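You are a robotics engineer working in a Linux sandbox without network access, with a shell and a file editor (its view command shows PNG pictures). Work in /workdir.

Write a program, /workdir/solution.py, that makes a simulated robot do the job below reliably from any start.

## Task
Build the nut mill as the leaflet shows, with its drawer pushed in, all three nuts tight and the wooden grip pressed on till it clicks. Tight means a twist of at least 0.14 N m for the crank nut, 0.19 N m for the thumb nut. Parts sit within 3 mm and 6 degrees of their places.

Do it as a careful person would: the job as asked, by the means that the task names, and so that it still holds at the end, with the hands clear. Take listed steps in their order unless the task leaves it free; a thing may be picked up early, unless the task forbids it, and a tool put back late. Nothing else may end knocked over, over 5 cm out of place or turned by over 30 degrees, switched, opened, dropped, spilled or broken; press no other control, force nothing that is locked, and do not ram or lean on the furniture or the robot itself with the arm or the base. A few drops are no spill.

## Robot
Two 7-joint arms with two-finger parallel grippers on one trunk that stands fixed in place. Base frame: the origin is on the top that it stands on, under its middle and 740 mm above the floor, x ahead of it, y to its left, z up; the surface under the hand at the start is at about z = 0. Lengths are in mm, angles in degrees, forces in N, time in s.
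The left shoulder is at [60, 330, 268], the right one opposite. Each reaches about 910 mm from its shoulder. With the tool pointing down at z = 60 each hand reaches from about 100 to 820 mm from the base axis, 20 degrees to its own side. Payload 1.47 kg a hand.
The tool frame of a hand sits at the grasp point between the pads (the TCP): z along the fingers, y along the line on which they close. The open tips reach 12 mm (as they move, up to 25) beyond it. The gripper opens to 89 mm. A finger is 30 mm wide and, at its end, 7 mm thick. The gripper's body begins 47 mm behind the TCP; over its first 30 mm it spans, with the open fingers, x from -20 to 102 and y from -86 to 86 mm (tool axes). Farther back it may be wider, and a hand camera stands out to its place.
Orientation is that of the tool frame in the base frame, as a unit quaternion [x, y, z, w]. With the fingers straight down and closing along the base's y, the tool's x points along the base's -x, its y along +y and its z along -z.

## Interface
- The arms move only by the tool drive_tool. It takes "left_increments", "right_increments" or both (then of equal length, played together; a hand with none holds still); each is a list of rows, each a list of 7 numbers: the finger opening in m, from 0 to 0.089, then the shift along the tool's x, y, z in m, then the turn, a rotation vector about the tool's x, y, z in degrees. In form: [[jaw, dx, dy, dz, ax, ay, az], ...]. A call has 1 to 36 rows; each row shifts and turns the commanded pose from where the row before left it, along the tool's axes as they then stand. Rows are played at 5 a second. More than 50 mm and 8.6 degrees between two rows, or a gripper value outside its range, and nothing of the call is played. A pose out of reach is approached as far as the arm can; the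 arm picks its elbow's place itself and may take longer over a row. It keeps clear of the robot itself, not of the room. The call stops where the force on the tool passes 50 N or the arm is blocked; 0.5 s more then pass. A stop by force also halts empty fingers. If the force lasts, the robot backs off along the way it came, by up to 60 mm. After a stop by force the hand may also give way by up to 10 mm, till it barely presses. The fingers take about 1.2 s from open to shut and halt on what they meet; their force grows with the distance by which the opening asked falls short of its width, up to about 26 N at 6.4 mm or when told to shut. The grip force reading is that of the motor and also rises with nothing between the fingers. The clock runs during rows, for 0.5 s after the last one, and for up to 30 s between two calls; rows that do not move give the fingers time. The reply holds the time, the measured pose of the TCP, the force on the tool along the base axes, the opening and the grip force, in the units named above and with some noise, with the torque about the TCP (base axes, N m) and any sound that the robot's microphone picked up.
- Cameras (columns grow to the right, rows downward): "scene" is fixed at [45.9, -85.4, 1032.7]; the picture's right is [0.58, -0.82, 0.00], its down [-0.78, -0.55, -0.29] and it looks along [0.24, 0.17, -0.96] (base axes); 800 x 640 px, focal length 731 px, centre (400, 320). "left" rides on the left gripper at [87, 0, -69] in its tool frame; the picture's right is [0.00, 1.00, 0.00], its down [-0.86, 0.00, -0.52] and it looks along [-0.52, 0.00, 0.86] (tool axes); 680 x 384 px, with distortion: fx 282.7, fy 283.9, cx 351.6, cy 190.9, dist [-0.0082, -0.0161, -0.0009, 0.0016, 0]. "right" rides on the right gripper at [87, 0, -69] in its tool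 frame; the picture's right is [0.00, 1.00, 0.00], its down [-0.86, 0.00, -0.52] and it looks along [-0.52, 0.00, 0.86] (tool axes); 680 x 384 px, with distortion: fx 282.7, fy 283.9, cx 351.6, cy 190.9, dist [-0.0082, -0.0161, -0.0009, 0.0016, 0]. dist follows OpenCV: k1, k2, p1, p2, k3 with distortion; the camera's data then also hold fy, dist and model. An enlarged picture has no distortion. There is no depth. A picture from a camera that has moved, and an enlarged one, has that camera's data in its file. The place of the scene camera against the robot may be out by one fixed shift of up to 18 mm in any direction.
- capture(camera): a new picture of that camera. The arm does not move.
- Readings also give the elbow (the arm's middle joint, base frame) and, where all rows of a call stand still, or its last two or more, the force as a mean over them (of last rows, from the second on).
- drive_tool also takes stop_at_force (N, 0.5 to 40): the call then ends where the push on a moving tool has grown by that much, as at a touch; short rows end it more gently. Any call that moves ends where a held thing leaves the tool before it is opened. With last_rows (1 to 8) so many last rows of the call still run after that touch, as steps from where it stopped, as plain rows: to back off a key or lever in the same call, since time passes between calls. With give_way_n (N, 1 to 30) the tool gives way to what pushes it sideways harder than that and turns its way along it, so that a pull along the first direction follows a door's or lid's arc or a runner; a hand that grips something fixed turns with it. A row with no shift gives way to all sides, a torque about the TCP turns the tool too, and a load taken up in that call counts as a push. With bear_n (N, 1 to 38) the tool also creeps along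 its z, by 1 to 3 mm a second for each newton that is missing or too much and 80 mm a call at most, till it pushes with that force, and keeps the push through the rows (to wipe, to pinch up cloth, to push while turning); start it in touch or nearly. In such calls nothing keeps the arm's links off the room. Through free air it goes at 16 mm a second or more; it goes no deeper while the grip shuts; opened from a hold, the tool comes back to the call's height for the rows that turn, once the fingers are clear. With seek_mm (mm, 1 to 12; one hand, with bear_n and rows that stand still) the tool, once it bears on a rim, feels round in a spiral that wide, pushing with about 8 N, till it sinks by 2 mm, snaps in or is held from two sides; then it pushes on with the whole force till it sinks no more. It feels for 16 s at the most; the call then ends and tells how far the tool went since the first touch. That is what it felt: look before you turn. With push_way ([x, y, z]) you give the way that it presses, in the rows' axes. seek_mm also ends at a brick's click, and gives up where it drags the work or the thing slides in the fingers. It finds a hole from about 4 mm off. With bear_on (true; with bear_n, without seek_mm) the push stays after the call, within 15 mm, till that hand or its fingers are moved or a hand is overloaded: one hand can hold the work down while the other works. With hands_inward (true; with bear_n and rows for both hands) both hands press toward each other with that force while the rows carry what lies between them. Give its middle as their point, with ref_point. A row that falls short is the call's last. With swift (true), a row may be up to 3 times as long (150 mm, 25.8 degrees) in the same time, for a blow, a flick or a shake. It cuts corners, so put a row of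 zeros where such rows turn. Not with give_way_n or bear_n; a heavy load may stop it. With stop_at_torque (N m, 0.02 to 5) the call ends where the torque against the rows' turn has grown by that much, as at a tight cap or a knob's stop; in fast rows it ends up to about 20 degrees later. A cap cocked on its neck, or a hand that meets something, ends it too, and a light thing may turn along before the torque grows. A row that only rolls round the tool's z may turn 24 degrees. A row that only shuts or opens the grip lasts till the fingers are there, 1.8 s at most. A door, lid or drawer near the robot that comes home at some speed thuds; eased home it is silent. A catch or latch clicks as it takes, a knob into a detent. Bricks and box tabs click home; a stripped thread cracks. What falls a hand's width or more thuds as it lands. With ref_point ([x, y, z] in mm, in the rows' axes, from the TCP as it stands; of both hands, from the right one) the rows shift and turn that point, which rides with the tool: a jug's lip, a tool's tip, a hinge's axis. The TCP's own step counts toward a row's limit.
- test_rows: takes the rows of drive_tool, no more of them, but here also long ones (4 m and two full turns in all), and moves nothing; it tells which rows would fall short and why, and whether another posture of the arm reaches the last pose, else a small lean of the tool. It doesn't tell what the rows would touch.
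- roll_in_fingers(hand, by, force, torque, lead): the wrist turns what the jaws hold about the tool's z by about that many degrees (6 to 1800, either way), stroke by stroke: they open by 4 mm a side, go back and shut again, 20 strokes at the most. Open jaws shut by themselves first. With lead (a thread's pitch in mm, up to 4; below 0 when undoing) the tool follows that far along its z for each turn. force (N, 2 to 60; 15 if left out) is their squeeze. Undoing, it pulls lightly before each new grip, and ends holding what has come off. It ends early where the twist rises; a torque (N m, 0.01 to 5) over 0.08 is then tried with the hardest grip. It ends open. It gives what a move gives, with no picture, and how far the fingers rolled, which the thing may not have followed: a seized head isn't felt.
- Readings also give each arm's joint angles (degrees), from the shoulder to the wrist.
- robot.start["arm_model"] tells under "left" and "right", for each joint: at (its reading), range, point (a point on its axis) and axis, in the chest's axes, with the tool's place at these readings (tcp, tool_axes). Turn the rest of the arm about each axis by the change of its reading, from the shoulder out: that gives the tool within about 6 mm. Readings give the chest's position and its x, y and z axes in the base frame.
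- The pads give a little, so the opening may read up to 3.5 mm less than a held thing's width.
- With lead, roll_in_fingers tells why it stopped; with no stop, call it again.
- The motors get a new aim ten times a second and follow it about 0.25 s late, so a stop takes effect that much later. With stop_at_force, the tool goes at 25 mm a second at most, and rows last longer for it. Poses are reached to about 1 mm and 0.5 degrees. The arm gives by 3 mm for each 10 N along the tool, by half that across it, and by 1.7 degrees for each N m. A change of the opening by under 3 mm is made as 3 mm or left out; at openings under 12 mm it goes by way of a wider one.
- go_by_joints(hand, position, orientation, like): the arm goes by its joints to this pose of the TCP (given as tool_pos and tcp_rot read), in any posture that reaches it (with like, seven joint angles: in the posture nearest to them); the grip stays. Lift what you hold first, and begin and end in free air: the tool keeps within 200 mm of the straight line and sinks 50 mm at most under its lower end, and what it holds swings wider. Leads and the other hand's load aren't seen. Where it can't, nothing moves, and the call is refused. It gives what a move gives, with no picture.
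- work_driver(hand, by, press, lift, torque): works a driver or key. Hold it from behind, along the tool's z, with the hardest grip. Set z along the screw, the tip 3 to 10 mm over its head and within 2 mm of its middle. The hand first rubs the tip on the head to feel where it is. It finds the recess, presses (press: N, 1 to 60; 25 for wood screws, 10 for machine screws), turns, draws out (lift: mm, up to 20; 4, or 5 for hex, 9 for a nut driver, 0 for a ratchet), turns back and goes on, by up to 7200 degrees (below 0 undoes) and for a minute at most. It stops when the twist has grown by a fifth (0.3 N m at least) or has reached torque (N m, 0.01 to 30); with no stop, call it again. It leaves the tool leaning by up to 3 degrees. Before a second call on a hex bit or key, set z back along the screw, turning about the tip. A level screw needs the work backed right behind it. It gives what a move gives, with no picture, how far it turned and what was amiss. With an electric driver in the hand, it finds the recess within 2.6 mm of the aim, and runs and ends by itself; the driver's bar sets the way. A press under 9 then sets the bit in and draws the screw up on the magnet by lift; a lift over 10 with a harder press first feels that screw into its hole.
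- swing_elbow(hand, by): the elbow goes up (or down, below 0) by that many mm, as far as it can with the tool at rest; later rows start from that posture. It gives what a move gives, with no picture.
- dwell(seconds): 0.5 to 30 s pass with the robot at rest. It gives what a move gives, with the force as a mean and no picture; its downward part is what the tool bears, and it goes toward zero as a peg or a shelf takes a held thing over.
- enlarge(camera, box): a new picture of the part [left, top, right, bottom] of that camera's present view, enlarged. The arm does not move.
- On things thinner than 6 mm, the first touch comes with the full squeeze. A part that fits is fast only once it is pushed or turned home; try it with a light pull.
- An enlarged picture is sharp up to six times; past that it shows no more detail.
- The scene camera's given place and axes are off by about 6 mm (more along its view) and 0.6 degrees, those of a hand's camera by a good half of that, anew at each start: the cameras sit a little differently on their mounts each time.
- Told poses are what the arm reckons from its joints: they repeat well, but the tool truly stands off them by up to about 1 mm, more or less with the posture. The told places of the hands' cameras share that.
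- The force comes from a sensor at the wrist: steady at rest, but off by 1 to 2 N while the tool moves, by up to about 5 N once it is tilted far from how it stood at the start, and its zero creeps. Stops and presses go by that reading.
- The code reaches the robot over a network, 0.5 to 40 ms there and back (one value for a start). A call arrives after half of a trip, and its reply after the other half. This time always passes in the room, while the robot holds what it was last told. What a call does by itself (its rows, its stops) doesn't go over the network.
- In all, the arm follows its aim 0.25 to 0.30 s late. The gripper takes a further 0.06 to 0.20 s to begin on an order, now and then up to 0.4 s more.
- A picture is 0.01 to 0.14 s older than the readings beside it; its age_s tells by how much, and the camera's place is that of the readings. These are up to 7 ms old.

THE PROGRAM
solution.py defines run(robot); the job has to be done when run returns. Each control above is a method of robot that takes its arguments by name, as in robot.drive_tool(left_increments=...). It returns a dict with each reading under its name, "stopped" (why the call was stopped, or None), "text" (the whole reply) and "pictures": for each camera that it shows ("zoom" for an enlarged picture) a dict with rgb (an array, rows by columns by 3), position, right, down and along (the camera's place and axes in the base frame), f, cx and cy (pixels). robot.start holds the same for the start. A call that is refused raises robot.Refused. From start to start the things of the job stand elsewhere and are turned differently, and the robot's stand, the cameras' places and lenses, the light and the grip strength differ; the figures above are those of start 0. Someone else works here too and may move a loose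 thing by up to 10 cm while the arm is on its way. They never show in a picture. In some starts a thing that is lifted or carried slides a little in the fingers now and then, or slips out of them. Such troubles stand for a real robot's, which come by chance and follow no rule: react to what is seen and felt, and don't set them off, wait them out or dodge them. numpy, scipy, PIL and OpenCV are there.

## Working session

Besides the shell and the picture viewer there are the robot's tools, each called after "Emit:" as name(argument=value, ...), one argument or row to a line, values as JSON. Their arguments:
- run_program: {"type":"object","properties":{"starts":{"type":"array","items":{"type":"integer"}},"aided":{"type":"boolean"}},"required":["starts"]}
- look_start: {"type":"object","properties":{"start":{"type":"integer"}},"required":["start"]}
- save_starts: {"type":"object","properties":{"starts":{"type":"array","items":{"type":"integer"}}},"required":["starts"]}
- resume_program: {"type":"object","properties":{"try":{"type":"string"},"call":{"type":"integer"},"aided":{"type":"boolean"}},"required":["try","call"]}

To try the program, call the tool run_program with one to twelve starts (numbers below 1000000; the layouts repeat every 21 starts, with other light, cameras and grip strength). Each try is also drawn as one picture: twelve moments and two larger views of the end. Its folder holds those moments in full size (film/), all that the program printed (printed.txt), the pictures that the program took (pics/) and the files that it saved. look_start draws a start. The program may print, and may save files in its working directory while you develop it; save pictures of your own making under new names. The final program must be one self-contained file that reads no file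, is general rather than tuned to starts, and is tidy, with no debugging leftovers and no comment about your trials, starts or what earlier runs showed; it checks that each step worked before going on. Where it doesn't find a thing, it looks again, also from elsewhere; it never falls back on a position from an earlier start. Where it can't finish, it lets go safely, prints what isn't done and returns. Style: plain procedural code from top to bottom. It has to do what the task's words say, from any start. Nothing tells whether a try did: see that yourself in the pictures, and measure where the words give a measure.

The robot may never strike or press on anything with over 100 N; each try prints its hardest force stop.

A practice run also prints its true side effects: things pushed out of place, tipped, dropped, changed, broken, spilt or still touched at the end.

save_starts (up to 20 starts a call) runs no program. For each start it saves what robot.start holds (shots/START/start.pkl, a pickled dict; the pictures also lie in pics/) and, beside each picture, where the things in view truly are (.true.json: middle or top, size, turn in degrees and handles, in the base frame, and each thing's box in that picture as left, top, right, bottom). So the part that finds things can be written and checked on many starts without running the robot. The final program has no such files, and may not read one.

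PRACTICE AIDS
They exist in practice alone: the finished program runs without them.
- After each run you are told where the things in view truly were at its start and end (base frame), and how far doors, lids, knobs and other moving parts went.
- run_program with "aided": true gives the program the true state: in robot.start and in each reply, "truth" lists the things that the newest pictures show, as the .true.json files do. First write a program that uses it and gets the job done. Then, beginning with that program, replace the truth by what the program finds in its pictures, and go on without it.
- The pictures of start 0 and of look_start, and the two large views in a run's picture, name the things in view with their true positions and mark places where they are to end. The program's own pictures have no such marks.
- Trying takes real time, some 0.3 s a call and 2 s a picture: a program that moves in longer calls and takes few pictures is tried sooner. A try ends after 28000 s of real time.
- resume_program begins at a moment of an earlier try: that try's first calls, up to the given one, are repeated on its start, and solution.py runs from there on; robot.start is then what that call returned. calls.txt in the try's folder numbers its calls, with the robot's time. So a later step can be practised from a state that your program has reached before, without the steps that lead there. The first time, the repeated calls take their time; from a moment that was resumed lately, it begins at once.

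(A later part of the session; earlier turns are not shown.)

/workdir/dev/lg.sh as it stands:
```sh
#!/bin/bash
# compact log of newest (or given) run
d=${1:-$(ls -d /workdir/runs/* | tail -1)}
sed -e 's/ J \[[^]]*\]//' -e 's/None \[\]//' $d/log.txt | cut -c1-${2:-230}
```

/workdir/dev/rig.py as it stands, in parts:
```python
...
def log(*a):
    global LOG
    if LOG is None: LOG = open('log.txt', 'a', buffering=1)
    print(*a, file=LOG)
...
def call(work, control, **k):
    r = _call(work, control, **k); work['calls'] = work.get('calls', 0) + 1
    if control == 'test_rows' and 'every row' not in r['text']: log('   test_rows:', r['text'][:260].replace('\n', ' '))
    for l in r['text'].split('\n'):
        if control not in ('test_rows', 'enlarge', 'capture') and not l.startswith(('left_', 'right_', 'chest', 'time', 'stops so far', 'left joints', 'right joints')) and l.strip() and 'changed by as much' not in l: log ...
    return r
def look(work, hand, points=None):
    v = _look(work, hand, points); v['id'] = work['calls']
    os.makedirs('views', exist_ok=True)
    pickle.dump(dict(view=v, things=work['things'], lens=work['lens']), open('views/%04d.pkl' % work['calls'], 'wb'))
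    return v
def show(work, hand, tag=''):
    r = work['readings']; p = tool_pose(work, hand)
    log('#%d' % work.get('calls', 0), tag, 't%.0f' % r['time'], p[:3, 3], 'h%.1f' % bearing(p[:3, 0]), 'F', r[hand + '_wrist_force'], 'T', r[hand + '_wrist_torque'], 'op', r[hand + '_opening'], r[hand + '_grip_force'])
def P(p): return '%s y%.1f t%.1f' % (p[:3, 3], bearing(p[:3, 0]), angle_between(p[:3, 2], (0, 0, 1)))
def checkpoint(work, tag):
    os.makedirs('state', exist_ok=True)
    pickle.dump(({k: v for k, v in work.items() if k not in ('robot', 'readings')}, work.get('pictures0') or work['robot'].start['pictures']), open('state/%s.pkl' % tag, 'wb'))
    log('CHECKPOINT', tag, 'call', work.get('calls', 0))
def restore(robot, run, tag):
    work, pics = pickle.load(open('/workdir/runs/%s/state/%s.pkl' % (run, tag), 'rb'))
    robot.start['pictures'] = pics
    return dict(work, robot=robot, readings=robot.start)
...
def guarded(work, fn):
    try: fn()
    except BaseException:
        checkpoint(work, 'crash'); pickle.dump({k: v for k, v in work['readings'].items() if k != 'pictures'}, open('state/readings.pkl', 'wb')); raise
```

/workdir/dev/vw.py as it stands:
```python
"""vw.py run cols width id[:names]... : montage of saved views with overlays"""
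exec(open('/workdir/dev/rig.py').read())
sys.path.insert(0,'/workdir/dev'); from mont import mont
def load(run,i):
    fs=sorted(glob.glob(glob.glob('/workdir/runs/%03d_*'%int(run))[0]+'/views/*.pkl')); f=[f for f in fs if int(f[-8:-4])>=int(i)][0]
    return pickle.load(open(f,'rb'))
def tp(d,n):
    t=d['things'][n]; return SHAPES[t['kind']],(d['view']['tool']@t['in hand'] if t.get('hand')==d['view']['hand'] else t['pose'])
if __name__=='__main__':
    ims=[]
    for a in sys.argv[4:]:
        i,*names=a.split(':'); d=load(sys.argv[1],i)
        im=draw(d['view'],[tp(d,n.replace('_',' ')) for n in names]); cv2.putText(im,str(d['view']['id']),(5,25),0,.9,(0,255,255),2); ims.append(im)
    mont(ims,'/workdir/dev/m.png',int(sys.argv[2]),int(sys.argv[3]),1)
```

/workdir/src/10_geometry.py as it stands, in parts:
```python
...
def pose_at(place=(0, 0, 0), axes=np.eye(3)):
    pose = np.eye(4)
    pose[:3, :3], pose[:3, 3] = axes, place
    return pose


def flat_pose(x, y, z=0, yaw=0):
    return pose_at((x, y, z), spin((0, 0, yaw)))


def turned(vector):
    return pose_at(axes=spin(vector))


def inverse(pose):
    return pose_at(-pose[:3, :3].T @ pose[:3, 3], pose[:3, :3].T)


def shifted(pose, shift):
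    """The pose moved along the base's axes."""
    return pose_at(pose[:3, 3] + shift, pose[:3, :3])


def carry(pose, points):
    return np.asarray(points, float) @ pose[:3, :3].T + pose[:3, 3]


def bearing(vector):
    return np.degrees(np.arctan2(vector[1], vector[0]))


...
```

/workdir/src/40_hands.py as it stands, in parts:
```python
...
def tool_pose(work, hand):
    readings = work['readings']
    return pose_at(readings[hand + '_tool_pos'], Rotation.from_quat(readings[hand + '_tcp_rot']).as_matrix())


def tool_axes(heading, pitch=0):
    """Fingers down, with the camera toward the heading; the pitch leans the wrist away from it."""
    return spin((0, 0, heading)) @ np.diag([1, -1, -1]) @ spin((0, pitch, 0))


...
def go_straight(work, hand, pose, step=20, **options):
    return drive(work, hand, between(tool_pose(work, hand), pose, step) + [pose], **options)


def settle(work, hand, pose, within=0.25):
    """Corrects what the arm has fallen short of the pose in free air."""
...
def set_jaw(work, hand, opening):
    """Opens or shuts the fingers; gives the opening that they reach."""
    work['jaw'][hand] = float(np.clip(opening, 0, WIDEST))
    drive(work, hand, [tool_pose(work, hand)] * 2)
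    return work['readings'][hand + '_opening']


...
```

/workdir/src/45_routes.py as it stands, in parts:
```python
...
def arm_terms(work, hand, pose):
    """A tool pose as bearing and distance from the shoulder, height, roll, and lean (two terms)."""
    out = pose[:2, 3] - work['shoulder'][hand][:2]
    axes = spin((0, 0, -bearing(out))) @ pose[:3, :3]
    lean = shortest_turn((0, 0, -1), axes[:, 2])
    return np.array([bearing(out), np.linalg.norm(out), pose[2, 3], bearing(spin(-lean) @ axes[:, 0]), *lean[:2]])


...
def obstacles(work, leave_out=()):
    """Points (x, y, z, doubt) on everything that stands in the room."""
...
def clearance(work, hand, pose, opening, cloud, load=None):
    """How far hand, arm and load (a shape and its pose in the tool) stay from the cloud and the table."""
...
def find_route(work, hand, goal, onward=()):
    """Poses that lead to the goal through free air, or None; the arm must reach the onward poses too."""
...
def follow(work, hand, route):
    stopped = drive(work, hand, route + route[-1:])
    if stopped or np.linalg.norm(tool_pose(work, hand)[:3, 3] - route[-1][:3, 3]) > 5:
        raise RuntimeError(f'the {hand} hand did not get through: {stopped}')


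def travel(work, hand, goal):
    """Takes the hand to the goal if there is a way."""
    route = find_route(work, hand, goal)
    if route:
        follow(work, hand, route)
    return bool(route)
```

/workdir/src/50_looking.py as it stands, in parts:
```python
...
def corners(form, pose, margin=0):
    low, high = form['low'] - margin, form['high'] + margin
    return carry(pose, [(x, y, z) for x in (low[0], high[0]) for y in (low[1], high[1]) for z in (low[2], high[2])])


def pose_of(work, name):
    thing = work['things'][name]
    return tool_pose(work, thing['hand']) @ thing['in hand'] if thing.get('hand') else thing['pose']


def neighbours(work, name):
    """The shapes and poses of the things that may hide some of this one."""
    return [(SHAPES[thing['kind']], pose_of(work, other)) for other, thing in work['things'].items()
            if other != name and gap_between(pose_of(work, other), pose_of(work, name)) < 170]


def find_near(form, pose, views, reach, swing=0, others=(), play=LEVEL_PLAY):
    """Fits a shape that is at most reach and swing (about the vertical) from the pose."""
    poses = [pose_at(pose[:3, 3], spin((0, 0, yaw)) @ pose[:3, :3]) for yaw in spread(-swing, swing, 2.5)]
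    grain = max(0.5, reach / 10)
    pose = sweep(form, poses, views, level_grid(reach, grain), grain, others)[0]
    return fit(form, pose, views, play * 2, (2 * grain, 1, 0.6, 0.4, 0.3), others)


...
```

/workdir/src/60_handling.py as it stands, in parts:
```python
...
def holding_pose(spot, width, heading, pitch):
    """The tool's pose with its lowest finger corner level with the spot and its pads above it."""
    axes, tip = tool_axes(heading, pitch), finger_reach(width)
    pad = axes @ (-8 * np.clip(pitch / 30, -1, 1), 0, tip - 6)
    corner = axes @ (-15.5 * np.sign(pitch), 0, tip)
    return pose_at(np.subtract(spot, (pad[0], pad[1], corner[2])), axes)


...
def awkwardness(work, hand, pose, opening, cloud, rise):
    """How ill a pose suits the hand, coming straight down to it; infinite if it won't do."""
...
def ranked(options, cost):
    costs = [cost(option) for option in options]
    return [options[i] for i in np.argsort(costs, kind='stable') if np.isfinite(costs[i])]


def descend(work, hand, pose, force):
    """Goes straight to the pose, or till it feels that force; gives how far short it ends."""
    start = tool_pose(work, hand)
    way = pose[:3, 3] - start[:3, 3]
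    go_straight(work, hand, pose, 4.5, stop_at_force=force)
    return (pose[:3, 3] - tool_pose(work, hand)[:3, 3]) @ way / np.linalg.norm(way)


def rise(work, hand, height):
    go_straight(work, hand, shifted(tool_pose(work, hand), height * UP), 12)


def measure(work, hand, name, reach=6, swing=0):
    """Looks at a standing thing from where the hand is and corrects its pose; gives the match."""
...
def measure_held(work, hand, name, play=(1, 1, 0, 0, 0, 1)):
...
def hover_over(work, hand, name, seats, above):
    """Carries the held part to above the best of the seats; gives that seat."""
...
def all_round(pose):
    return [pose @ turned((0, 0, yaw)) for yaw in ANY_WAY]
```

View /workdir/start0/pics/000_scene.png

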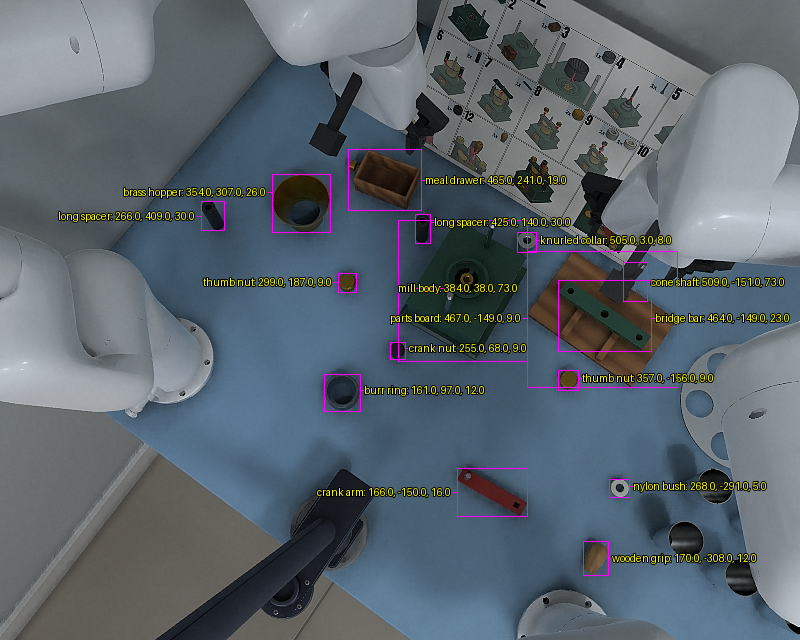

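```bash
cd /workdir; ls runs/021_start10 runs/021_start10/film; cat dev/mont.py; dev/lg.sh | tail -40; ls pics start0 start0/pics shots/3 shots/3/pics
```

```text
runs/021_start10:
calls.txt
film
film.png
log.txt
pics
printed.txt
solution.py
state
views

runs/021_start10/film:
00_456s.png
01_485s.png
02_515s.png
03_545s.png
04_574s.png
05_664s.png
06_664s.png
07_701s.png
08_738s.png
09_777s.png
10_844s.png
11_844s.png
import cv2,numpy as np,sys
def mont(files,out,cols=4,w=400,gain=1.6):
    ims=[]
    for a in files:
        im=cv2.imread(a) if isinstance(a,str) else a
        im=np.clip(im*float(gain),0,255).astype('u1')
        im=cv2.resize(im,(w,int(im.shape[0]*w/im.shape[1])),interpolation=cv2.INTER_AREA)
        if isinstance(a,str): cv2.putText(im,a.split('/')[-1][:-4],(4,14),0,0.45,(0,255,255),1)
        ims.append(im)
    h=max(i.shape[0] for i in ims)
    ims=[np.pad(i,((0,h-i.shape[0]),(0,0),(0,0))) for i in ims]
    while len(ims)%cols: ims.append(ims[0]*0)
    cv2.imwrite(out,np.vstack([np.hstack(ims[i:i+cols]) for i in range(0,len(ims),cols)]))
if __name__=='__main__':
    mont(sys.argv[5:],sys.argv[1],int(sys.argv[2]),int(sys.argv[3]),float(sys.argv[4]))
   held collar d [ 0.04 -0.02 -0.  ] 0.92 free [-0.14 -0.05  0.15] [ 0.04 -0.05  0.  ] 0.94
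   held collar d [-0.03  0.    0.  ] 0.95 free [-0.12  0.    0.06] [ 0.01 -0.1   0.  ] 0.95
   measure shaft [452.45 245.68  56.96] y-67.1 t0.2 moved [ 0.41  0.09 -0.  ] match 0.42
#445 over t750 [452.2 246.4 212. ] h7.9 F [0.2, 0.1, 0.9] T [-0.01, 0.04, 0.01] op 27.2 27.7
#447 down short -0.4 t753 [453.2 246.3 171.8] h7.9 F [-0.9, 0.5, 4.4] T [-0.02, 0.04, 0.01] op 27.2 27.7
   lateral [ 0.79 -0.06] time 12.81363582611084
#449 open t754 [452.7 246.3 170.1] h7.9 F [0.3, 0.1, 1.0] T [-0.02, 0.05, 0.0] op 36.5 0.0
   after collar [  0.25   0.79 143.85] y120.3 t0.2 0.77
CHECKPOINT collar call 451
   measure crank [246.16   1.95  -0.  ] y142.3 t0.0 moved [ 0.61  0.04 -0.  ] match 0.71
   short -0.003347545263580562
#462 gripped crank t770 [224.5  19.2  26.7] h-37.9 F [0.2, 0.1, 1.2] T [-0.02, 0.03, 0.01] op 19.8 28.2
   held crank d [-0.2   0.28 -0.  ] 0.52 free [-0.29  0.37  0.18] [-0.    0.18  0.23] 0.67
#464 lifted t771 [224.1  19.8  62.1] h-37.9 F [0.2, 0.4, -0.7] T [-0.07, 0.02, 0.0] op 19.8 27.9
   held crank d [ 0.04 -0.01 -0.  ] 0.65 free [-0.07 -0.01  0.14] [ 0.04  0.01 -0.02] 0.67
CHECKPOINT crank held call 465
   held crank d [-0.05 -0.05  0.  ] 0.68 free [-0.1  -0.07  0.04] [ 0.06 -0.1  -0.12] 0.68
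   measure shaft [452.37 245.72  56.96] y-67.2 t0.2 moved [-0.07  0.04 -0.  ] match 0.47
#474 over t781 [442.9 271.4 211.3] h-66.9 F [0.3, 0.1, -0.2] T [-0.02, 0.03, 0.0] op 19.8 27.6
#476 down short -0.8 t783 [441.9 271.7 186.3] h-67.0 F [0.1, 0.2, 3.8] T [-0.12, 0.0, 0.0] op 19.8 27.3
   lateral [-0.13 -0.01] time 13.404924392700195
CHECKPOINT crank down call 477
#478 open t784 [441.5 272.  184.8] h-67.0 F [0.3, 0.4, 1.4] T [-0.05, 0.05, 0.0] op 28.5 0.1
   after crank [ -0.78  -0.77 160.26] y-164.1 t0.2 0.32
   measure crank nut [270.52 165.04  -0.  ] y154.0 t0.0 moved [ 0.52  0.04 -0.  ] match 0.68
   short 0.20712590202650533
#495 gripped crank nut t803 [270.9 165.6  28.8] h4.4 F [0.6, 0.7, 1.4] T [-0.06, 0.07, -0.01] op 22.1 27.8
   held crank nut d [-0.19  0.18  0.  ] 0.62 free [-0.28  0.18  0.1 ] [ 0.03  0.09 -0.  ] 0.62
#497 lifted t804 [270.4 165.7  63.5] h4.4 F [0.2, 0.7, 1.2] T [-0.09, 0.02, 0.0] op 22.1 27.9
   held crank nut d [0.02 0.02 0.  ] 0.61 free [-0.01  0.01  0.03] [ 0.01  0.   -0.  ] 0.61
   held crank nut d [ 0.04 -0.   -0.  ] 0.54 free [-0.15  0.    0.2 ] [ 0.05  0.16 -0.  ] 0.56
   measure shaft [451.8  246.08  56.96] y-67.2 t0.2 moved [-0.58  0.36  0.  ] match 0.31
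#507 over t815 [452.  247.  213.2] h-66.8 F [0.4, 0.5, 1.0] T [-0.06, 0.05, 0.0] op 22.1 27.8
#509 down short 6.8 t816 [452.7 246.5 204.9] h-67.0 F [1.1, -0.1, 1.3] T [-0.02, 0.04, -0.01] op 22.1 27.4
   lateral [0.38 0.28] time 12.551066398620605
CHECKPOINT crank nut on call 510
   #511 roll_in_fingers: fingers rolled: 360.0
   #511 roll_in_fingers: strokes: 4
#511 rolled t844 [453.2 246.9 204.7] h-67.4 F [0.6, 0.4, 1.0] T [-0.05, 0.08, 0.0] op 33.9 0.2
CHECKPOINT crank nut rolled call 512
pics:

shots/3:
pics
start.pkl

shots/3/pics:
000_left.json
000_left.png
000_left.true.json
000_right.json
000_right.png
000_right.true.json
000_scene.json
000_scene.png
000_scene.true.json

start0:
pics

start0/pics:
000_left.json
000_left.png
000_right.json
000_right.png
000_scene.json
000_scene.png
```

```bash
cd /workdir; ls runs/021_start10/views | tr '\n' ' '; python dev/vw.py 21 3 600 475 477 479 508 510 512; cat runs/021_start10/printed.txt | tail -5
```

```text
0376.pkl 0384.pkl 0386.pkl 0389.pkl 0390.pkl 0396.pkl 0398.pkl 0401.pkl 0404.pkl 0414.pkl 0416.pkl 0424.pkl 0434.pkl 0436.pkl 0439.pkl 0440.pkl 0446.pkl 0448.pkl 0451.pkl 0454.pkl 0463.pkl 0465.pkl 0468.pkl 0469.pkl 0475.pkl 0477.pkl 0480.pkl 0483.pkl 0496.pkl 0498.pkl 0501.pkl 0502.pkl 0508.pkl 0510.pkl 0512.pkl 
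```

View /workdir/dev/m.png

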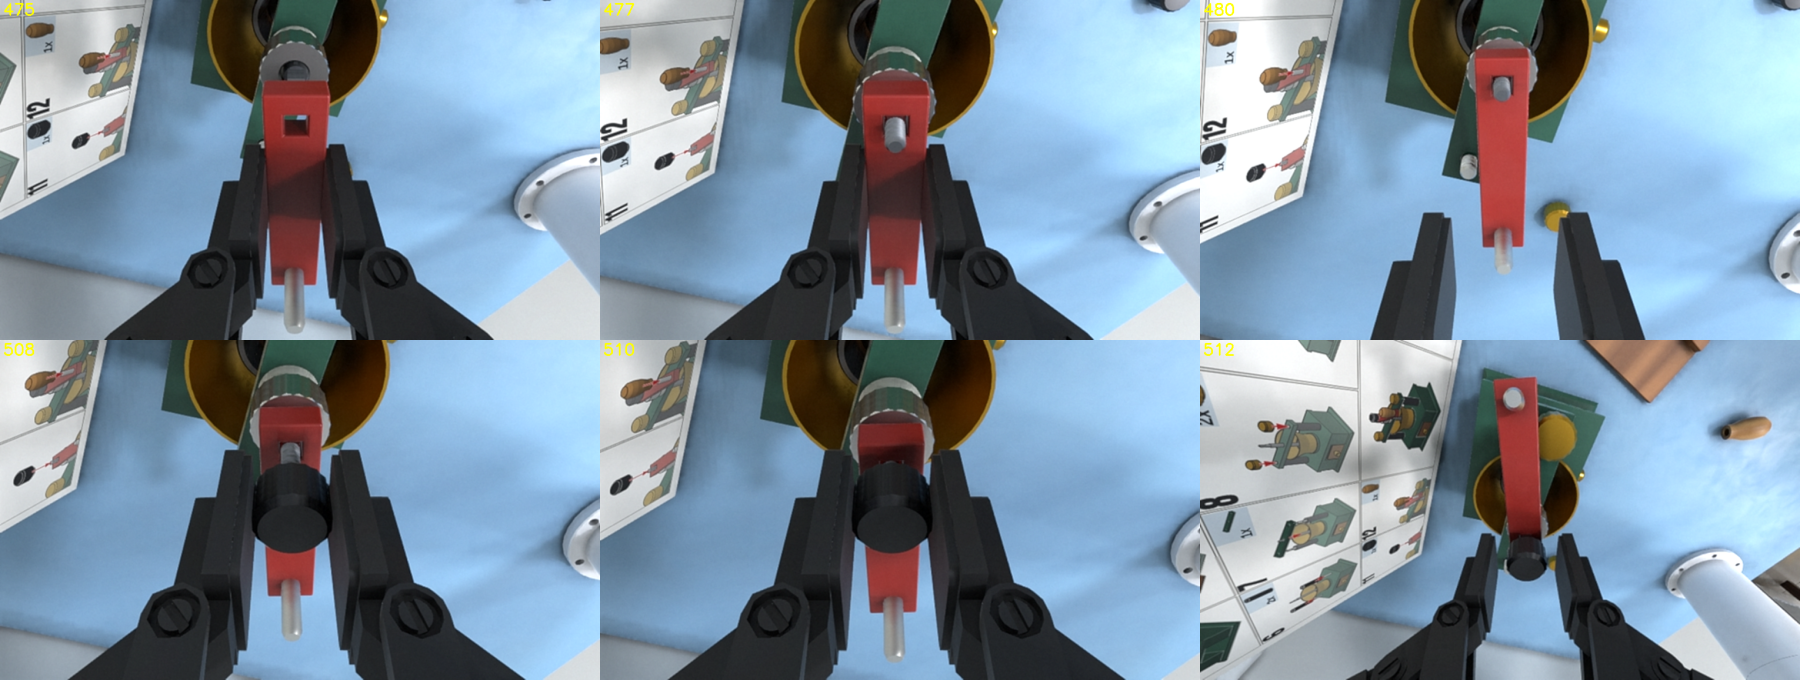

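View /workdir/runs/021_start10/film/11_844s.png

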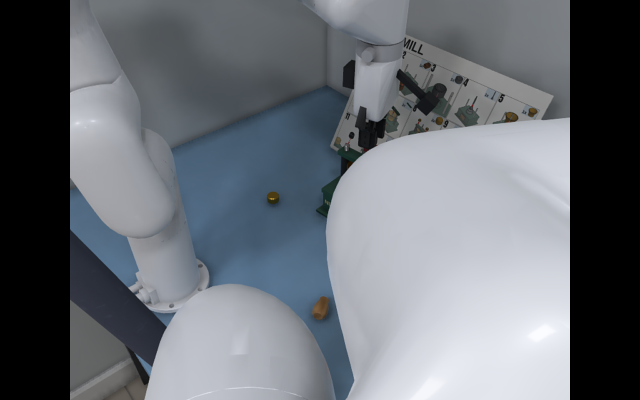

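```bash
cd /workdir; cat > solution.py <<'E'
exec(open('/workdir/dev/rig.py').read())
def run(robot):
    t=time.time()
    for s in (1,-1,1,-1):
        robot.drive_tool(left_increments=[[0.08,0,0,0,0,0,s*1.0]]*36)
    print('wall %.1f .. %.1f'%(t%10000,time.time()%10000))
E
```

```text
(no output)
```

Emit:
run_program(
  starts=[10,31,52],
  aided=true,
)

```text
start 10: the program ran to its end; ended at 31 s after 4 calls; force stops 0; side effects: none; picture: runs/022_start10/film.png
truly, at the start (base frame, mm): mill body middle [451.0, 245.0, 73.0], turned -82.0 degrees; meal drawer middle [136.0, 474.0, 19.0], turned 9.0 degrees; burr ring middle [453.0, 432.0, 12.0], turned 79.0 degrees; cone shaft middle [428.0, 26.0, 73.0], turned -102.0 degrees; brass hopper middle [326.0, 568.0, 26.0], turned 12.0 degrees; bridge bar middle [384.0, 36.0, 23.0], turned -102.0 degrees; nylon bush middle [166.0, 93.0, 5.0], turned 10.0 degrees; knurled collar middle [261.0, 258.0, 8.0], turned 97.0 degrees; crank arm middle [216.0, 25.0, 16.0], turned 142.0 degrees; long spacer middle [345.0, 222.0, 30.0], turned 20.0 degrees; long spacer middle [314.0, 343.0, 30.0], turned -157.0 degrees; wooden grip middle [224.0, 115.0, 12.0], turned 100.0 degrees; crank nut middle [270.0, 165.0, 9.0], turned 154.0 degrees; thumb nut middle [145.0, 174.0, 9.0], turned 145.0 degrees; thumb nut middle [238.0, 358.0, 9.0], turned 164.0 degrees; parts board middle [387.0, 35.0, 9.0], turned -102.0 degrees
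truly, at the end (base frame, mm): mill body middle [451.0, 245.0, 73.0], turned -82.0 degrees; meal drawer middle [136.0, 474.0, 19.0], turned 9.0 degrees; burr ring middle [453.0, 432.0, 12.0], turned 79.0 degrees; cone shaft middle [428.0, 26.0, 73.0], turned -102.0 degrees; brass hopper middle [326.0, 568.0, 26.0], turned 12.0 degrees; bridge bar middle [384.0, 36.0, 23.0], turned -102.0 degrees; nylon bush middle [166.0, 93.0, 5.0], turned 10.0 degrees; knurled collar middle [261.0, 258.0, 8.0], turned 97.0 degrees; crank arm middle [216.0, 25.0, 16.0], turned 142.0 degrees; long spacer middle [345.0, 222.0, 30.0], turned 20.0 degrees; long spacer middle [314.0, 343.0, 30.0], turned -157.0 degrees; wooden grip middle [224.0, 115.0, 12.0], turned 100.0 degrees; crank nut middle [270.0, 165.0, 9.0], turned 154.0 degrees; thumb nut middle [145.0, 174.0, 9.0], turned 145.0 degrees; thumb nut middle [238.0, 358.0, 9.0], turned 164.0 degrees; parts board middle [387.0, 35.0, 9.0], turned -102.0 degrees
wall 9597.2 .. 9611.7

start 31: the program ran to its end; ended at 31 s after 4 calls; force stops 0; side effects: none; picture: runs/022_start31/film.png
truly, at the start (base frame, mm): mill body middle [451.0, 246.0, 73.0], turned -82.0 degrees; meal drawer middle [136.0, 474.0, 19.0], turned 9.0 degrees; burr ring middle [453.0, 432.0, 12.0], turned 79.0 degrees; cone shaft middle [428.0, 27.0, 73.0], turned -102.0 degrees; brass hopper middle [326.0, 568.0, 26.0], turned 12.0 degrees; bridge bar middle [384.0, 36.0, 23.0], turned -102.0 degrees; nylon bush middle [166.0, 94.0, 5.0], turned 10.0 degrees; knurled collar middle [261.0, 258.0, 8.0], turned 97.0 degrees; crank arm middle [216.0, 25.0, 16.0], turned 142.0 degrees; long spacer middle [345.0, 222.0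, 30.0], turned 20.0 degrees; long spacer middle [314.0, 343.0, 30.0], turned -157.0 degrees; wooden grip middle [224.0, 116.0, 12.0], turned 100.0 degrees; crank nut middle [270.0, 165.0, 9.0], turned 154.0 degrees; thumb nut middle [145.0, 174.0, 9.0], turned 145.0 degrees; thumb nut middle [238.0, 358.0, 9.0], turned 164.0 degrees; parts board middle [387.0, 35.0, 9.0], turned -102.0 degrees
truly, at the end (base frame, mm): mill body middle [451.0, 246.0, 73.0], turned -82.0 degrees; meal drawer middle [136.0, 474.0, 19.0], turned 9.0 degrees; burr ring middle [453.0, 432.0, 12.0], turned 79.0 degrees; cone shaft middle [428.0, 27.0, 73.0], turned -102.0 degrees; brass hopper middle [326.0, 568.0, 26.0], turned 12.0 degrees; bridge bar middle [384.0, 36.0, 23.0], turned -102.0 degrees; nylon bush middle [166.0, 94.0, 5.0], turned 10.0 degrees; knurled collar middle [261.0, 258.0, 8.0], turned 97.0 degrees; crank arm middle [216.0, 25.0, 16.0], turned 142.0 degrees; long spacer middle [345.0, 222.0, 30.0], turned 20.0 degrees; long spacer middle [314.0, 343.0, 30.0], turned -157.0 degrees; wooden grip middle [224.0, 116.0, 12.0], turned 100.0 degrees; crank nut middle [270.0, 165.0, 9.0], turned 154.0 degrees; thumb nut middle [145.0, 174.0, 9.0], turned 145.0 degrees; thumb nut middle [238.0, 358.0, 9.0], turned 164.0 degrees; parts board middle [387.0, 35.0, 9.0], turned -102.0 degrees
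wall 9597.2 .. 9610.9

start 52: the program ran to its end; ended at 31 s after 4 calls; force stops 0; side effects: none; picture: runs/022_start52/film.png
truly, at the start (base frame, mm): mill body middle [451.0, 245.0, 73.0], turned -82.0 degrees; meal drawer middle [136.0, 474.0, 19.0], turned 9.0 degrees; burr ring middle [453.0, 432.0, 12.0], turned 79.0 degrees; cone shaft middle [428.0, 26.0, 73.0], turned -102.0 degrees; brass hopper middle [326.0, 568.0, 26.0], turned 12.0 degrees; bridge bar middle [384.0, 36.0, 23.0], turned -102.0 degrees; nylon bush middle [166.0, 93.0, 5.0], turned 10.0 degrees; knurled collar middle [261.0, 258.0, 8.0], turned 97.0 degrees; crank arm middle [216.0, 25.0, 16.0], turned 142.0 degrees; long spacer middle [345.0, 222.0, 30.0], turned 20.0 degrees; long spacer middle [314.0, 343.0, 30.0], turned -157.0 degrees; wooden grip middle [224.0, 115.0, 12.0], turned 100.0 degrees; crank nut middle [270.0, 165.0, 9.0], turned 154.0 degrees; thumb nut middle [145.0, 174.0, 9.0], turned 145.0 degrees; thumb nut middle [238.0, 358.0, 9.0], turned 164.0 degrees; leaflet middle [645.0, 264.0, 135.0], turned -89.0 degrees
truly, at the end (base frame, mm): mill body middle [451.0, 245.0, 73.0], turned -82.0 degrees; meal drawer middle [136.0, 474.0, 19.0], turned 9.0 degrees; burr ring middle [453.0, 432.0, 12.0], turned 79.0 degrees; cone shaft middle [428.0, 26.0, 73.0], turned -102.0 degrees; brass hopper middle [326.0, 568.0, 26.0], turned 12.0 degrees; bridge bar middle [384.0, 36.0, 23.0], turned -102.0 degrees; nylon bush middle [166.0, 93.0, 5.0], turned 10.0 degrees; knurled collar middle [261.0, 258.0, 8.0], turned 97.0 degrees; crank arm middle [216.0, 25.0, 16.0], turned 142.0 degrees; long spacer middle [345.0, 222.0, 30.0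], turned 20.0 degrees; long spacer middle [314.0, 343.0, 30.0], turned -157.0 degrees; wooden grip middle [224.0, 115.0, 12.0], turned 100.0 degrees; crank nut middle [270.0, 165.0, 9.0], turned 154.0 degrees; thumb nut middle [145.0, 174.0, 9.0], turned 145.0 degrees; thumb nut middle [238.0, 358.0, 9.0], turned 164.0 degrees; leaflet middle [645.0, 264.0, 135.0], turned -89.0 degrees
wall 9597.5 .. 9611.3
```

```bash
cd /workdir
cat > solution.py <<'E'
exec(open('/workdir/dev/rig.py').read()); exec(open('/workdir/dev/exp.py').read())
def run(robot):
    work=restore(robot,'021_start10','crank nut rolled'); L='left'; R='right'; T=work['things']; work['jaw'][L]=34
    T['crank nut'].update(hand=None,pose=flat_pose(452.4,245.7,176))
    def go():
        v=look(work,L); form=SHAPES['crank']
        p=flat_pose(452.4,245.7,160.4,-68.5)@turned((0,6,0))
        p,m=find_near(form,p,[v],1,10,play=np.array([.3,.3,.5,1,1,2]))
        log('crank',P(p),m); T['crank']['pose']=p
        pin=carry(p,(76,0,0)); pin[2]=193
        best=None
        for off in (-45,-30,-15,0):
            h=bearing(-p[:3,0])+off; ax=tool_axes(h,80); g=pose_at(pin-13*ax[:,2]*[1,1,0],ax)
            pre=g@pose_at((0,0,-40))
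            work['jaw'][R]=26
            log(off,arm_terms(work,R,g),clearance(work,R,g,26,obstacles(work)))
            route=find_route(work,R,pre,[g])
            if route: break
        follow(work,R,route); show(work,R,'pre'); look(work,R)
        log(descend(work,R,g,4)); show(work,R,'fork'); look(work,R); call(work,'capture',camera='scene')
        checkpoint(work,'fork')
        for i in range(5):
            r=call(work,'roll_in_fingers',hand=L,by=720,lead=1.0,torque=0.23); show(work,L,'rolled'); show(work,R,'helper'); look(work,L); look(work,R)
            if 'twist' in r['text']: break
        checkpoint(work,'crank nut tight')
    guarded(work,go)
E
```

```text
(no output)
```

Emit:
resume_program(
  try="021_start10",
  call=512,
  aided=true,
)

```text
start 10: the program ran to its end; ended at 1034 s after 20 calls; force stops 0; side effects: none; picture: runs/023_start10/film.png
truly, at the start (base frame, mm): mill body middle [451.0, 245.0, 73.0], turned -82.0 degrees; meal drawer middle [136.0, 474.0, 19.0], turned 9.0 degrees; burr ring middle [453.0, 432.0, 12.0], turned 79.0 degrees; cone shaft middle [428.0, 26.0, 73.0], turned -102.0 degrees; brass hopper middle [326.0, 568.0, 26.0], turned 12.0 degrees; bridge bar middle [384.0, 36.0, 23.0], turned -102.0 degrees; nylon bush middle [166.0, 93.0, 5.0], turned 10.0 degrees; knurled collar middle [261.0, 258.0, 8.0], turned 97.0 degrees; crank arm middle [216.0, 25.0, 16.0], turned 142.0 degrees; long spacer middle [345.0, 222.0, 30.0], turned 20.0 degrees; long spacer middle [314.0, 343.0, 30.0], turned -157.0 degrees; wooden grip middle [224.0, 115.0, 12.0], turned 100.0 degrees; crank nut middle [270.0, 165.0, 9.0], turned 154.0 degrees; thumb nut middle [145.0, 174.0, 9.0], turned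 145.0 degrees; thumb nut middle [238.0, 358.0, 9.0], turned 164.0 degrees; parts board middle [387.0, 35.0, 9.0], turned -102.0 degrees
truly, at the end (base frame, mm): mill body middle [453.0, 246.0, 73.0], turned -82.0 degrees; meal drawer middle [434.0, 242.0, 29.0], turned -82.0 degrees; burr ring middle [453.0, 246.0, 76.0], turned 7.0 degrees; cone shaft middle [454.0, 245.0, 119.0], turned 91.0 degrees; brass hopper middle [452.0, 246.0, 96.0], turned 68.0 degrees; bridge bar middle [453.0, 246.0, 129.0], turned -82.0 degrees; nylon bush middle [454.0, 245.0, 139.0], turned -42.0 degrees; knurled collar middle [454.0, 245.0, 151.0], turned 32.0 degrees; crank arm middle [465.0, 208.0, 175.0], turned -75.0 degrees; long spacer middle [445.0, 303.0, 94.0], turned -83.0 degrees; long spacer middle [461.0, 189.0, 94.0], turned 112.0 degrees; wooden grip middle [224.0, 115.0, 12.0], turned 100.0 degrees; crank nut middle [455.0, 244.0, 179.0], turned -6.0 degrees; thumb nut middle [461.0, 188.0, 143.0], turned -128.0 degrees; thumb nut middle [329.0, 400.0, 9.0], turned -90.0 degrees; leaflet middle [645.0, 264.0, 135.0], turned -89.0 degrees
```

```bash
cd /workdir; dev/lg.sh; ls runs/023_start10/views runs/023_start10/pics| tr '\n' ' '; python dev/vw.py 23 3 600 513:crank 517 519 522 523 531 532
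```

```text
crank [453.44 246.2  160.34] y-63.8 t6.1 0.4320286313278319
-45 [ 49.59 651.62 193.    21.57  29.41 -74.4 ] 6.963024450151579
#516 pre t855 [468.9 129.4 200.5] h70.0 F [0.5, 0.0, 0.5] T [-0.07, -0.02, 0.02] op 25.6 0.1
0.42460372907907934
#518 fork t857 [482.1 165.9 192.6] h72.2 F [0.4, 0.1, 0.4] T [-0.05, -0.02, 0.0] op 25.6 0.1
CHECKPOINT fork call 520
   #521 roll_in_fingers: fingers rolled: 720.0
   #521 roll_in_fingers: strokes: 6
#521 rolled t907 [452.4 245.2 202.7] h-68.0 F [0.5, 0.7, 0.9] T [-0.1, 0.07, -0.01] op 33.9 0.1
#521 helper t907 [482.2 165.7 192.7] h72.2 F [0.3, 0.1, 0.2] T [-0.02, -0.03, 0.01] op 25.6 0.0
   #524 roll_in_fingers: fingers rolled: 720.0
   #524 roll_in_fingers: strokes: 6
#524 rolled t957 [452.8 244.1 200.6] h-68.2 F [0.4, 0.4, 1.1] T [-0.04, 0.06, 0.0] op 33.6 0.0
#524 helper t957 [482.2 165.7 192.7] h72.2 F [0.3, 0.0, 0.2] T [-0.03, -0.03, 0.0] op 25.6 0.0
   #527 roll_in_fingers: fingers rolled: 720.0
   #527 roll_in_fingers: strokes: 6
#527 rolled t1008 [454.7 244.9 198.4] h-68.2 F [0.7, 0.4, 1.1] T [-0.04, 0.1, 0.0] op 32.6 0.2
#527 helper t1008 [482.2 165.7 192.7] h72.2 F [0.4, -0.1, 0.4] T [-0.05, -0.01, 0.01] op 25.6 0.1
   #530 roll_in_fingers: fingers rolled: 123.0
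   #530 roll_in_fingers: strokes: 4
   #530 roll_in_fingers: stopped: the twist at the wrist rose to the torque asked for
#530 rolled t1034 [455.9 244.7 197.1] h-24.3 F [0.4, 0.7, 0.9] T [-0.1, 0.05, 0.0] op 32.6 0.0
#530 helper t1034 [482.2 165.7 192.7] h72.2 F [0.2, 0.1, 0.4] T [-0.06, -0.03, -0.04] op 25.6 0.0
CHECKPOINT crank nut tight call 532
runs/023_start10/pics: 574_zoom.json 574_zoom.png 575_zoom.json 575_zoom.png 579_zoom.json 579_zoom.png 581_zoom.json 581_zoom.png 582_scene.json 582_scene.png 585_zoom.json 585_zoom.png 586_zoom.json 586_zoom.png 589_zoom.json 589_zoom.png 590_zoom.json 590_zoom.png 593_zoom.json 593_zoom.png 594_zoom.json 594_zoom.png 596_zoom.json 596_zoom.png 597_zoom.json 597_zoom.png  runs/023_start10/views: 0513.pkl 0517.pkl 0519.pkl 0522.pkl 0523.pkl 0525.pkl 0526.pkl 0528.pkl 0529.pkl 0531.pkl 0532.pkl 
```

View /workdir/dev/m.png

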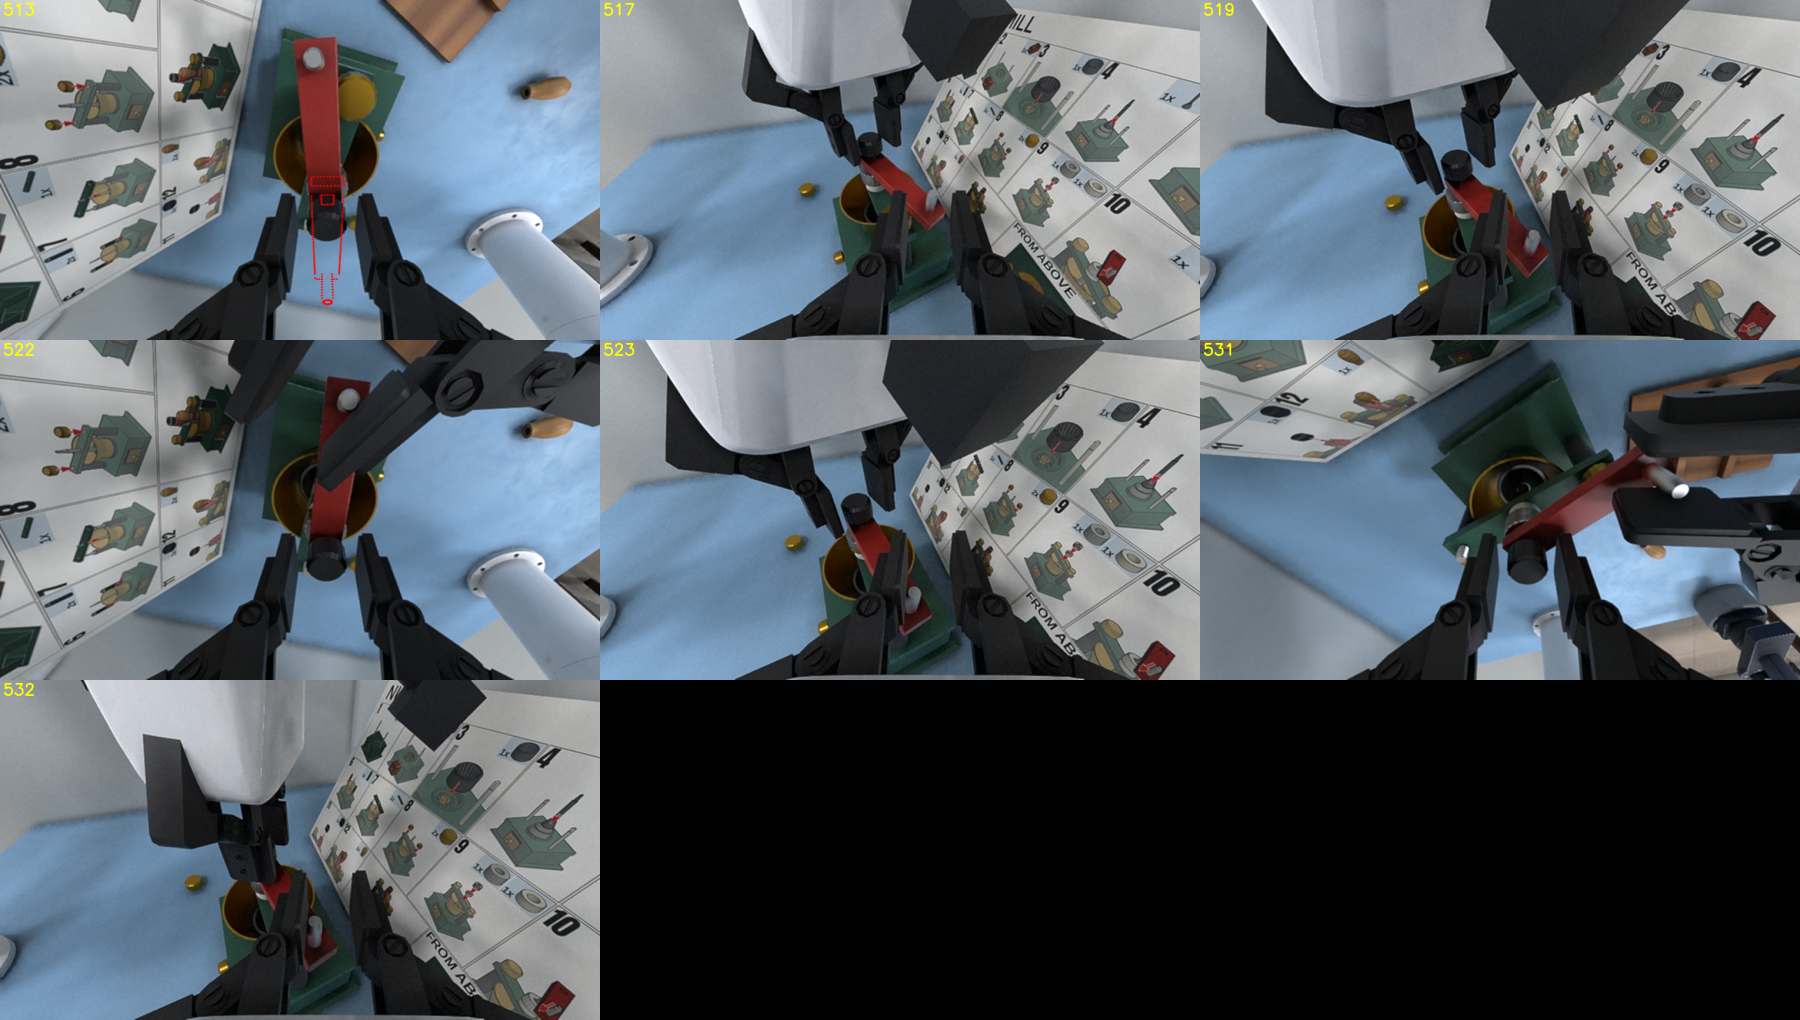

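```bash
cd /workdir
python - <<'E'
import json,glob
for s in range(20):
    for c in ('scene','left','right'):
        t=[o for o in json.load(open(f'/workdir/shots/{s}/pics/000_{c}.true.json'))['things'] if o['name']=='wooden grip']
        if t: print(s,{k:v for k,v in t[0].items() if k not in('name','box')}); break
E
cat > solution.py <<'E'
exec(open('/workdir/dev/rig.py').read()); exec(open('/workdir/dev/exp.py').read())
def run(robot):
    work=restore(robot,'023_start10','crank nut tight'); L='left'; R='right'; T=work['things']; work['jaw'][L]=34
    T['crank nut'].update(hand=None,pose=flat_pose(454,245,170)); T['crank']['pose']=flat_pose(454,245,159.5,-75)
    def go():
        go_straight(work,R,tool_pose(work,R)@pose_at((0,0,-60)))
        log(travel(work,R,pose_at((350,-250,280),tool_axes(0))))
        rise(work,L,50)
        form=SHAPES['grip']
        lie=lambda x,y,yaw: flat_pose(x,y,11.65,yaw)@turned((0,80.3,0))@pose_at((0,0,-20))
        T['grip']['pose']=lie(224,115,100)
        assert travel(work,L,pose_at((224,115,100),tool_axes(-80)))
        v=look(work,L,corners(form,T['grip']['pose'],10))
        res=[find_near(form,lie(224,115,y),[v],6,10) for y in (100,-80)]
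        log([(P(p),m) for p,m in res]); p=max(res,key=lambda r:r[1])[0]; T['grip']['pose']=p
        yaw=bearing(p[:3,2]); spot=carry(p,(0,0,25)); spot[2]=3
        cloud=obstacles(work,['grip'])
        goals=[holding_pose(spot,26,yaw,q) for q in (-30,-15,0)]+[holding_pose(spot,26,yaw+180,q) for q in (30,45)]
        log([awkwardness(work,L,g,36,cloud,50) for g in goals])
        g=ranked(goals,lambda g:awkwardness(work,L,g,36,cloud,50))[0]; hold=inverse(p)@g
        work['jaw'][L]=36
        assert travel(work,L,shifted(g,45*UP))
        measure(work,L,'grip',3,5); g=T['grip']['pose']@hold
        settle(work,L,shifted(g,25*UP)); log(descend(work,L,g,3)); set_jaw(work,L,0); show(work,L,'gripped')
        T['grip'].update({'hand':L,'in hand':inverse(hold)}); measure_held(work,L,'grip'); rise(work,L,35); measure_held(work,L,'grip')
        checkpoint(work,'grip held')
        seat=hover_over(work,L,'grip',all_round(T['crank']['pose']@flat_pose(76,0,9.5)),45); show(work,L,'over')
        measure_held(work,L,'grip')
        rel=inverse(T['crank']['pose'])@seat
        c=T['crank']['pose']; v=look(work,L,corners(SHAPES['crank'],c,8))
        c,m=find_near(SHAPES['crank'],c,[v],1.5,7.5,neighbours(work,'crank')); log('crank',P(c),m); T['crank']['pose']=c
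        goal=c@rel@inverse(T['grip']['in hand'])
        settle(work,L,shifted(goal,27*UP)); look(work,L,corners(form,pose_of(work,'grip'),25))
        checkpoint(work,'grip over')
        log('short',descend(work,L,shifted(goal,-3*UP),5)-3); show(work,L,'touch'); look(work,L,corners(form,pose_of(work,'grip'),25))
        checkpoint(work,'grip on')
    guarded(work,go)
E
```

```text
0 {'centre': [170.0, -308.0, 12.0], 'size': [26.0, 26.0, 40.0], 'yaw': -109.0, 'tilt': 81, 'foot_top_z': [-7.0, 31.0]}
1 {'centre': [187.0, -75.0, 12.0], 'size': [26.0, 26.0, 40.0], 'yaw': 176.0, 'tilt': 83, 'foot_top_z': [-6.0, 30.0]}
2 {'centre': [259.0, 386.0, 12.0], 'size': [26.0, 26.0, 40.0], 'yaw': -41.0, 'tilt': 82, 'foot_top_z': [-7.0, 31.0]}
3 {'centre': [237.0, -128.0, 12.0], 'size': [26.0, 26.0, 40.0], 'yaw': 144.0, 'tilt': 82, 'foot_top_z': [-7.0, 31.0]}
4 {'centre': [215.0, 107.0, 12.0], 'size': [26.0, 26.0, 40.0], 'yaw': 97.0, 'tilt': 82, 'foot_top_z': [-7.0, 31.0]}
5 {'centre': [166.0, 424.0, 12.0], 'size': [26.0, 26.0, 40.0], 'yaw': 136.0, 'tilt': 83, 'foot_top_z': [-6.0, 30.0]}
6 {'centre': [183.0, 37.0, 12.0], 'size': [26.0, 26.0, 40.0], 'yaw': -168.0, 'tilt': 83, 'foot_top_z': [-6.0, 30.0]}
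7 {'centre': [270.0, 70.0, 20.0], 'size': [26.0, 26.0, 40.0], 'yaw': 123.0, 'tilt': 0, 'foot_top_z': [0.0, 40.0]}
8 {'centre': [490.0, 7.0, 12.0], 'size': [26.0, 26.0, 40.0], 'yaw': 127.0, 'tilt': 83, 'foot_top_z': [-6.0, 30.0]}
9 {'centre': [153.0, -48.0, 12.0], 'size': [26.0, 26.0, 40.0], 'yaw': -118.0, 'tilt': 81, 'foot_top_z': [-7.0, 31.0]}
10 {'centre': [224.0, 115.0, 12.0], 'size': [26.0, 26.0, 40.0], 'yaw': 100.0, 'tilt': 83, 'foot_top_z': [-6.0, 30.0]}
11 {'centre': [286.0, -214.0, 12.0], 'size': [26.0, 26.0, 40.0], 'yaw': 130.0, 'tilt': 81, 'foot_top_z': [-7.0, 31.0]}
12 {'centre': [264.0, 501.0, 12.0], 'size': [26.0, 26.0, 40.0], 'yaw': -40.0, 'tilt': 83, 'foot_top_z': [-6.0, 30.0]}
13 {'centre': [236.0, -120.0, 12.0], 'size': [26.0, 26.0, 40.0], 'yaw': 86.0, 'tilt': 83, 'foot_top_z': [-6.0, 30.0]}
14 {'centre': [75.0, 431.0, 12.0], 'size': [26.0, 26.0, 40.0], 'yaw': 98.0, 'tilt': 81, 'foot_top_z': [-7.0, 31.0]}
15 {'centre': [90.0, 251.0, 12.0], 'size': [26.0, 26.0, 40.0], 'yaw': 66.0, 'tilt': 83, 'foot_top_z': [-6.0, 30.0]}
16 {'centre': [218.0, -61.0, 12.0], 'size': [26.0, 26.0, 40.0], 'yaw': 119.0, 'tilt': 81, 'foot_top_z': [-7.0, 31.0]}
17 {'centre': [271.0, -47.0, 12.0], 'size': [26.0, 26.0, 40.0], 'yaw': 125.0, 'tilt': 81, 'foot_top_z': [-7.0, 31.0]}
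18 {'centre': [383.0, 194.0, 12.0], 'size': [26.0, 26.0, 40.0], 'yaw': 28.0, 'tilt': 83, 'foot_top_z': [-6.0, 30.0]}
```

Emit:
resume_program(
  try="023_start10",
  call=532,
  aided=true,
)

```text
start 10: the program ran to its end; ended at 1069 s after 30 calls; force stops 0; side effects: none; picture: runs/024_start10/film.png
truly, at the start (base frame, mm): mill body middle [451.0, 245.0, 73.0], turned -82.0 degrees; meal drawer middle [136.0, 474.0, 19.0], turned 9.0 degrees; burr ring middle [453.0, 432.0, 12.0], turned 79.0 degrees; cone shaft middle [428.0, 26.0, 73.0], turned -102.0 degrees; brass hopper middle [326.0, 568.0, 26.0], turned 12.0 degrees; bridge bar middle [384.0, 36.0, 23.0], turned -102.0 degrees; nylon bush middle [166.0, 93.0, 5.0], turned 10.0 degrees; knurled collar middle [261.0, 258.0, 8.0], turned 97.0 degrees; crank arm middle [216.0, 25.0, 16.0], turned 142.0 degrees; long spacer middle [345.0, 222.0, 30.0], turned 20.0 degrees; long spacer middle [314.0, 343.0, 30.0], turned -157.0 degrees; wooden grip middle [224.0, 115.0, 12.0], turned 100.0 degrees; crank nut middle [270.0, 165.0, 9.0], turned 154.0 degrees; thumb nut middle [145.0, 174.0, 9.0], turned 145.0 degrees; thumb nut middle [238.0, 358.0, 9.0], turned 164.0 degrees; parts board middle [387.0, 35.0, 9.0], turned -102.0 degrees
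truly, at the end (base frame, mm): mill body middle [453.0, 246.0, 73.0], turned -82.0 degrees; meal drawer middle [434.0, 242.0, 29.0], turned -82.0 degrees; burr ring middle [453.0, 246.0, 76.0], turned 7.0 degrees; cone shaft middle [454.0, 245.0, 119.0], turned 92.0 degrees; brass hopper middle [452.0, 246.0, 96.0], turned 68.0 degrees; bridge bar middle [453.0, 246.0, 129.0], turned -82.0 degrees; nylon bush middle [454.0, 245.0, 139.0], turned -42.0 degrees; knurled collar middle [454.0, 245.0, 151.0], turned 32.0 degrees; crank arm middle [466.0, 208.0, 175.0], turned -74.0 degrees; long spacer middle [461.0, 189.0, 94.0], turned 112.0 degrees; wooden grip middle [223.0, 116.0, 12.0], turned 106.0 degrees; crank nut middle [455.0, 244.0, 179.0], turned -5.0 degrees; thumb nut middle [461.0, 188.0, 143.0], turned -128.0 degrees; thumb nut middle [329.0, 400.0, 9.0], turned -90.0 degrees; kulfi mould middle [321.0, -252.0, 43.0], turned 90.0 degrees; leaflet middle [645.0, 264.0, 135.0], turned -89.0 degrees
```

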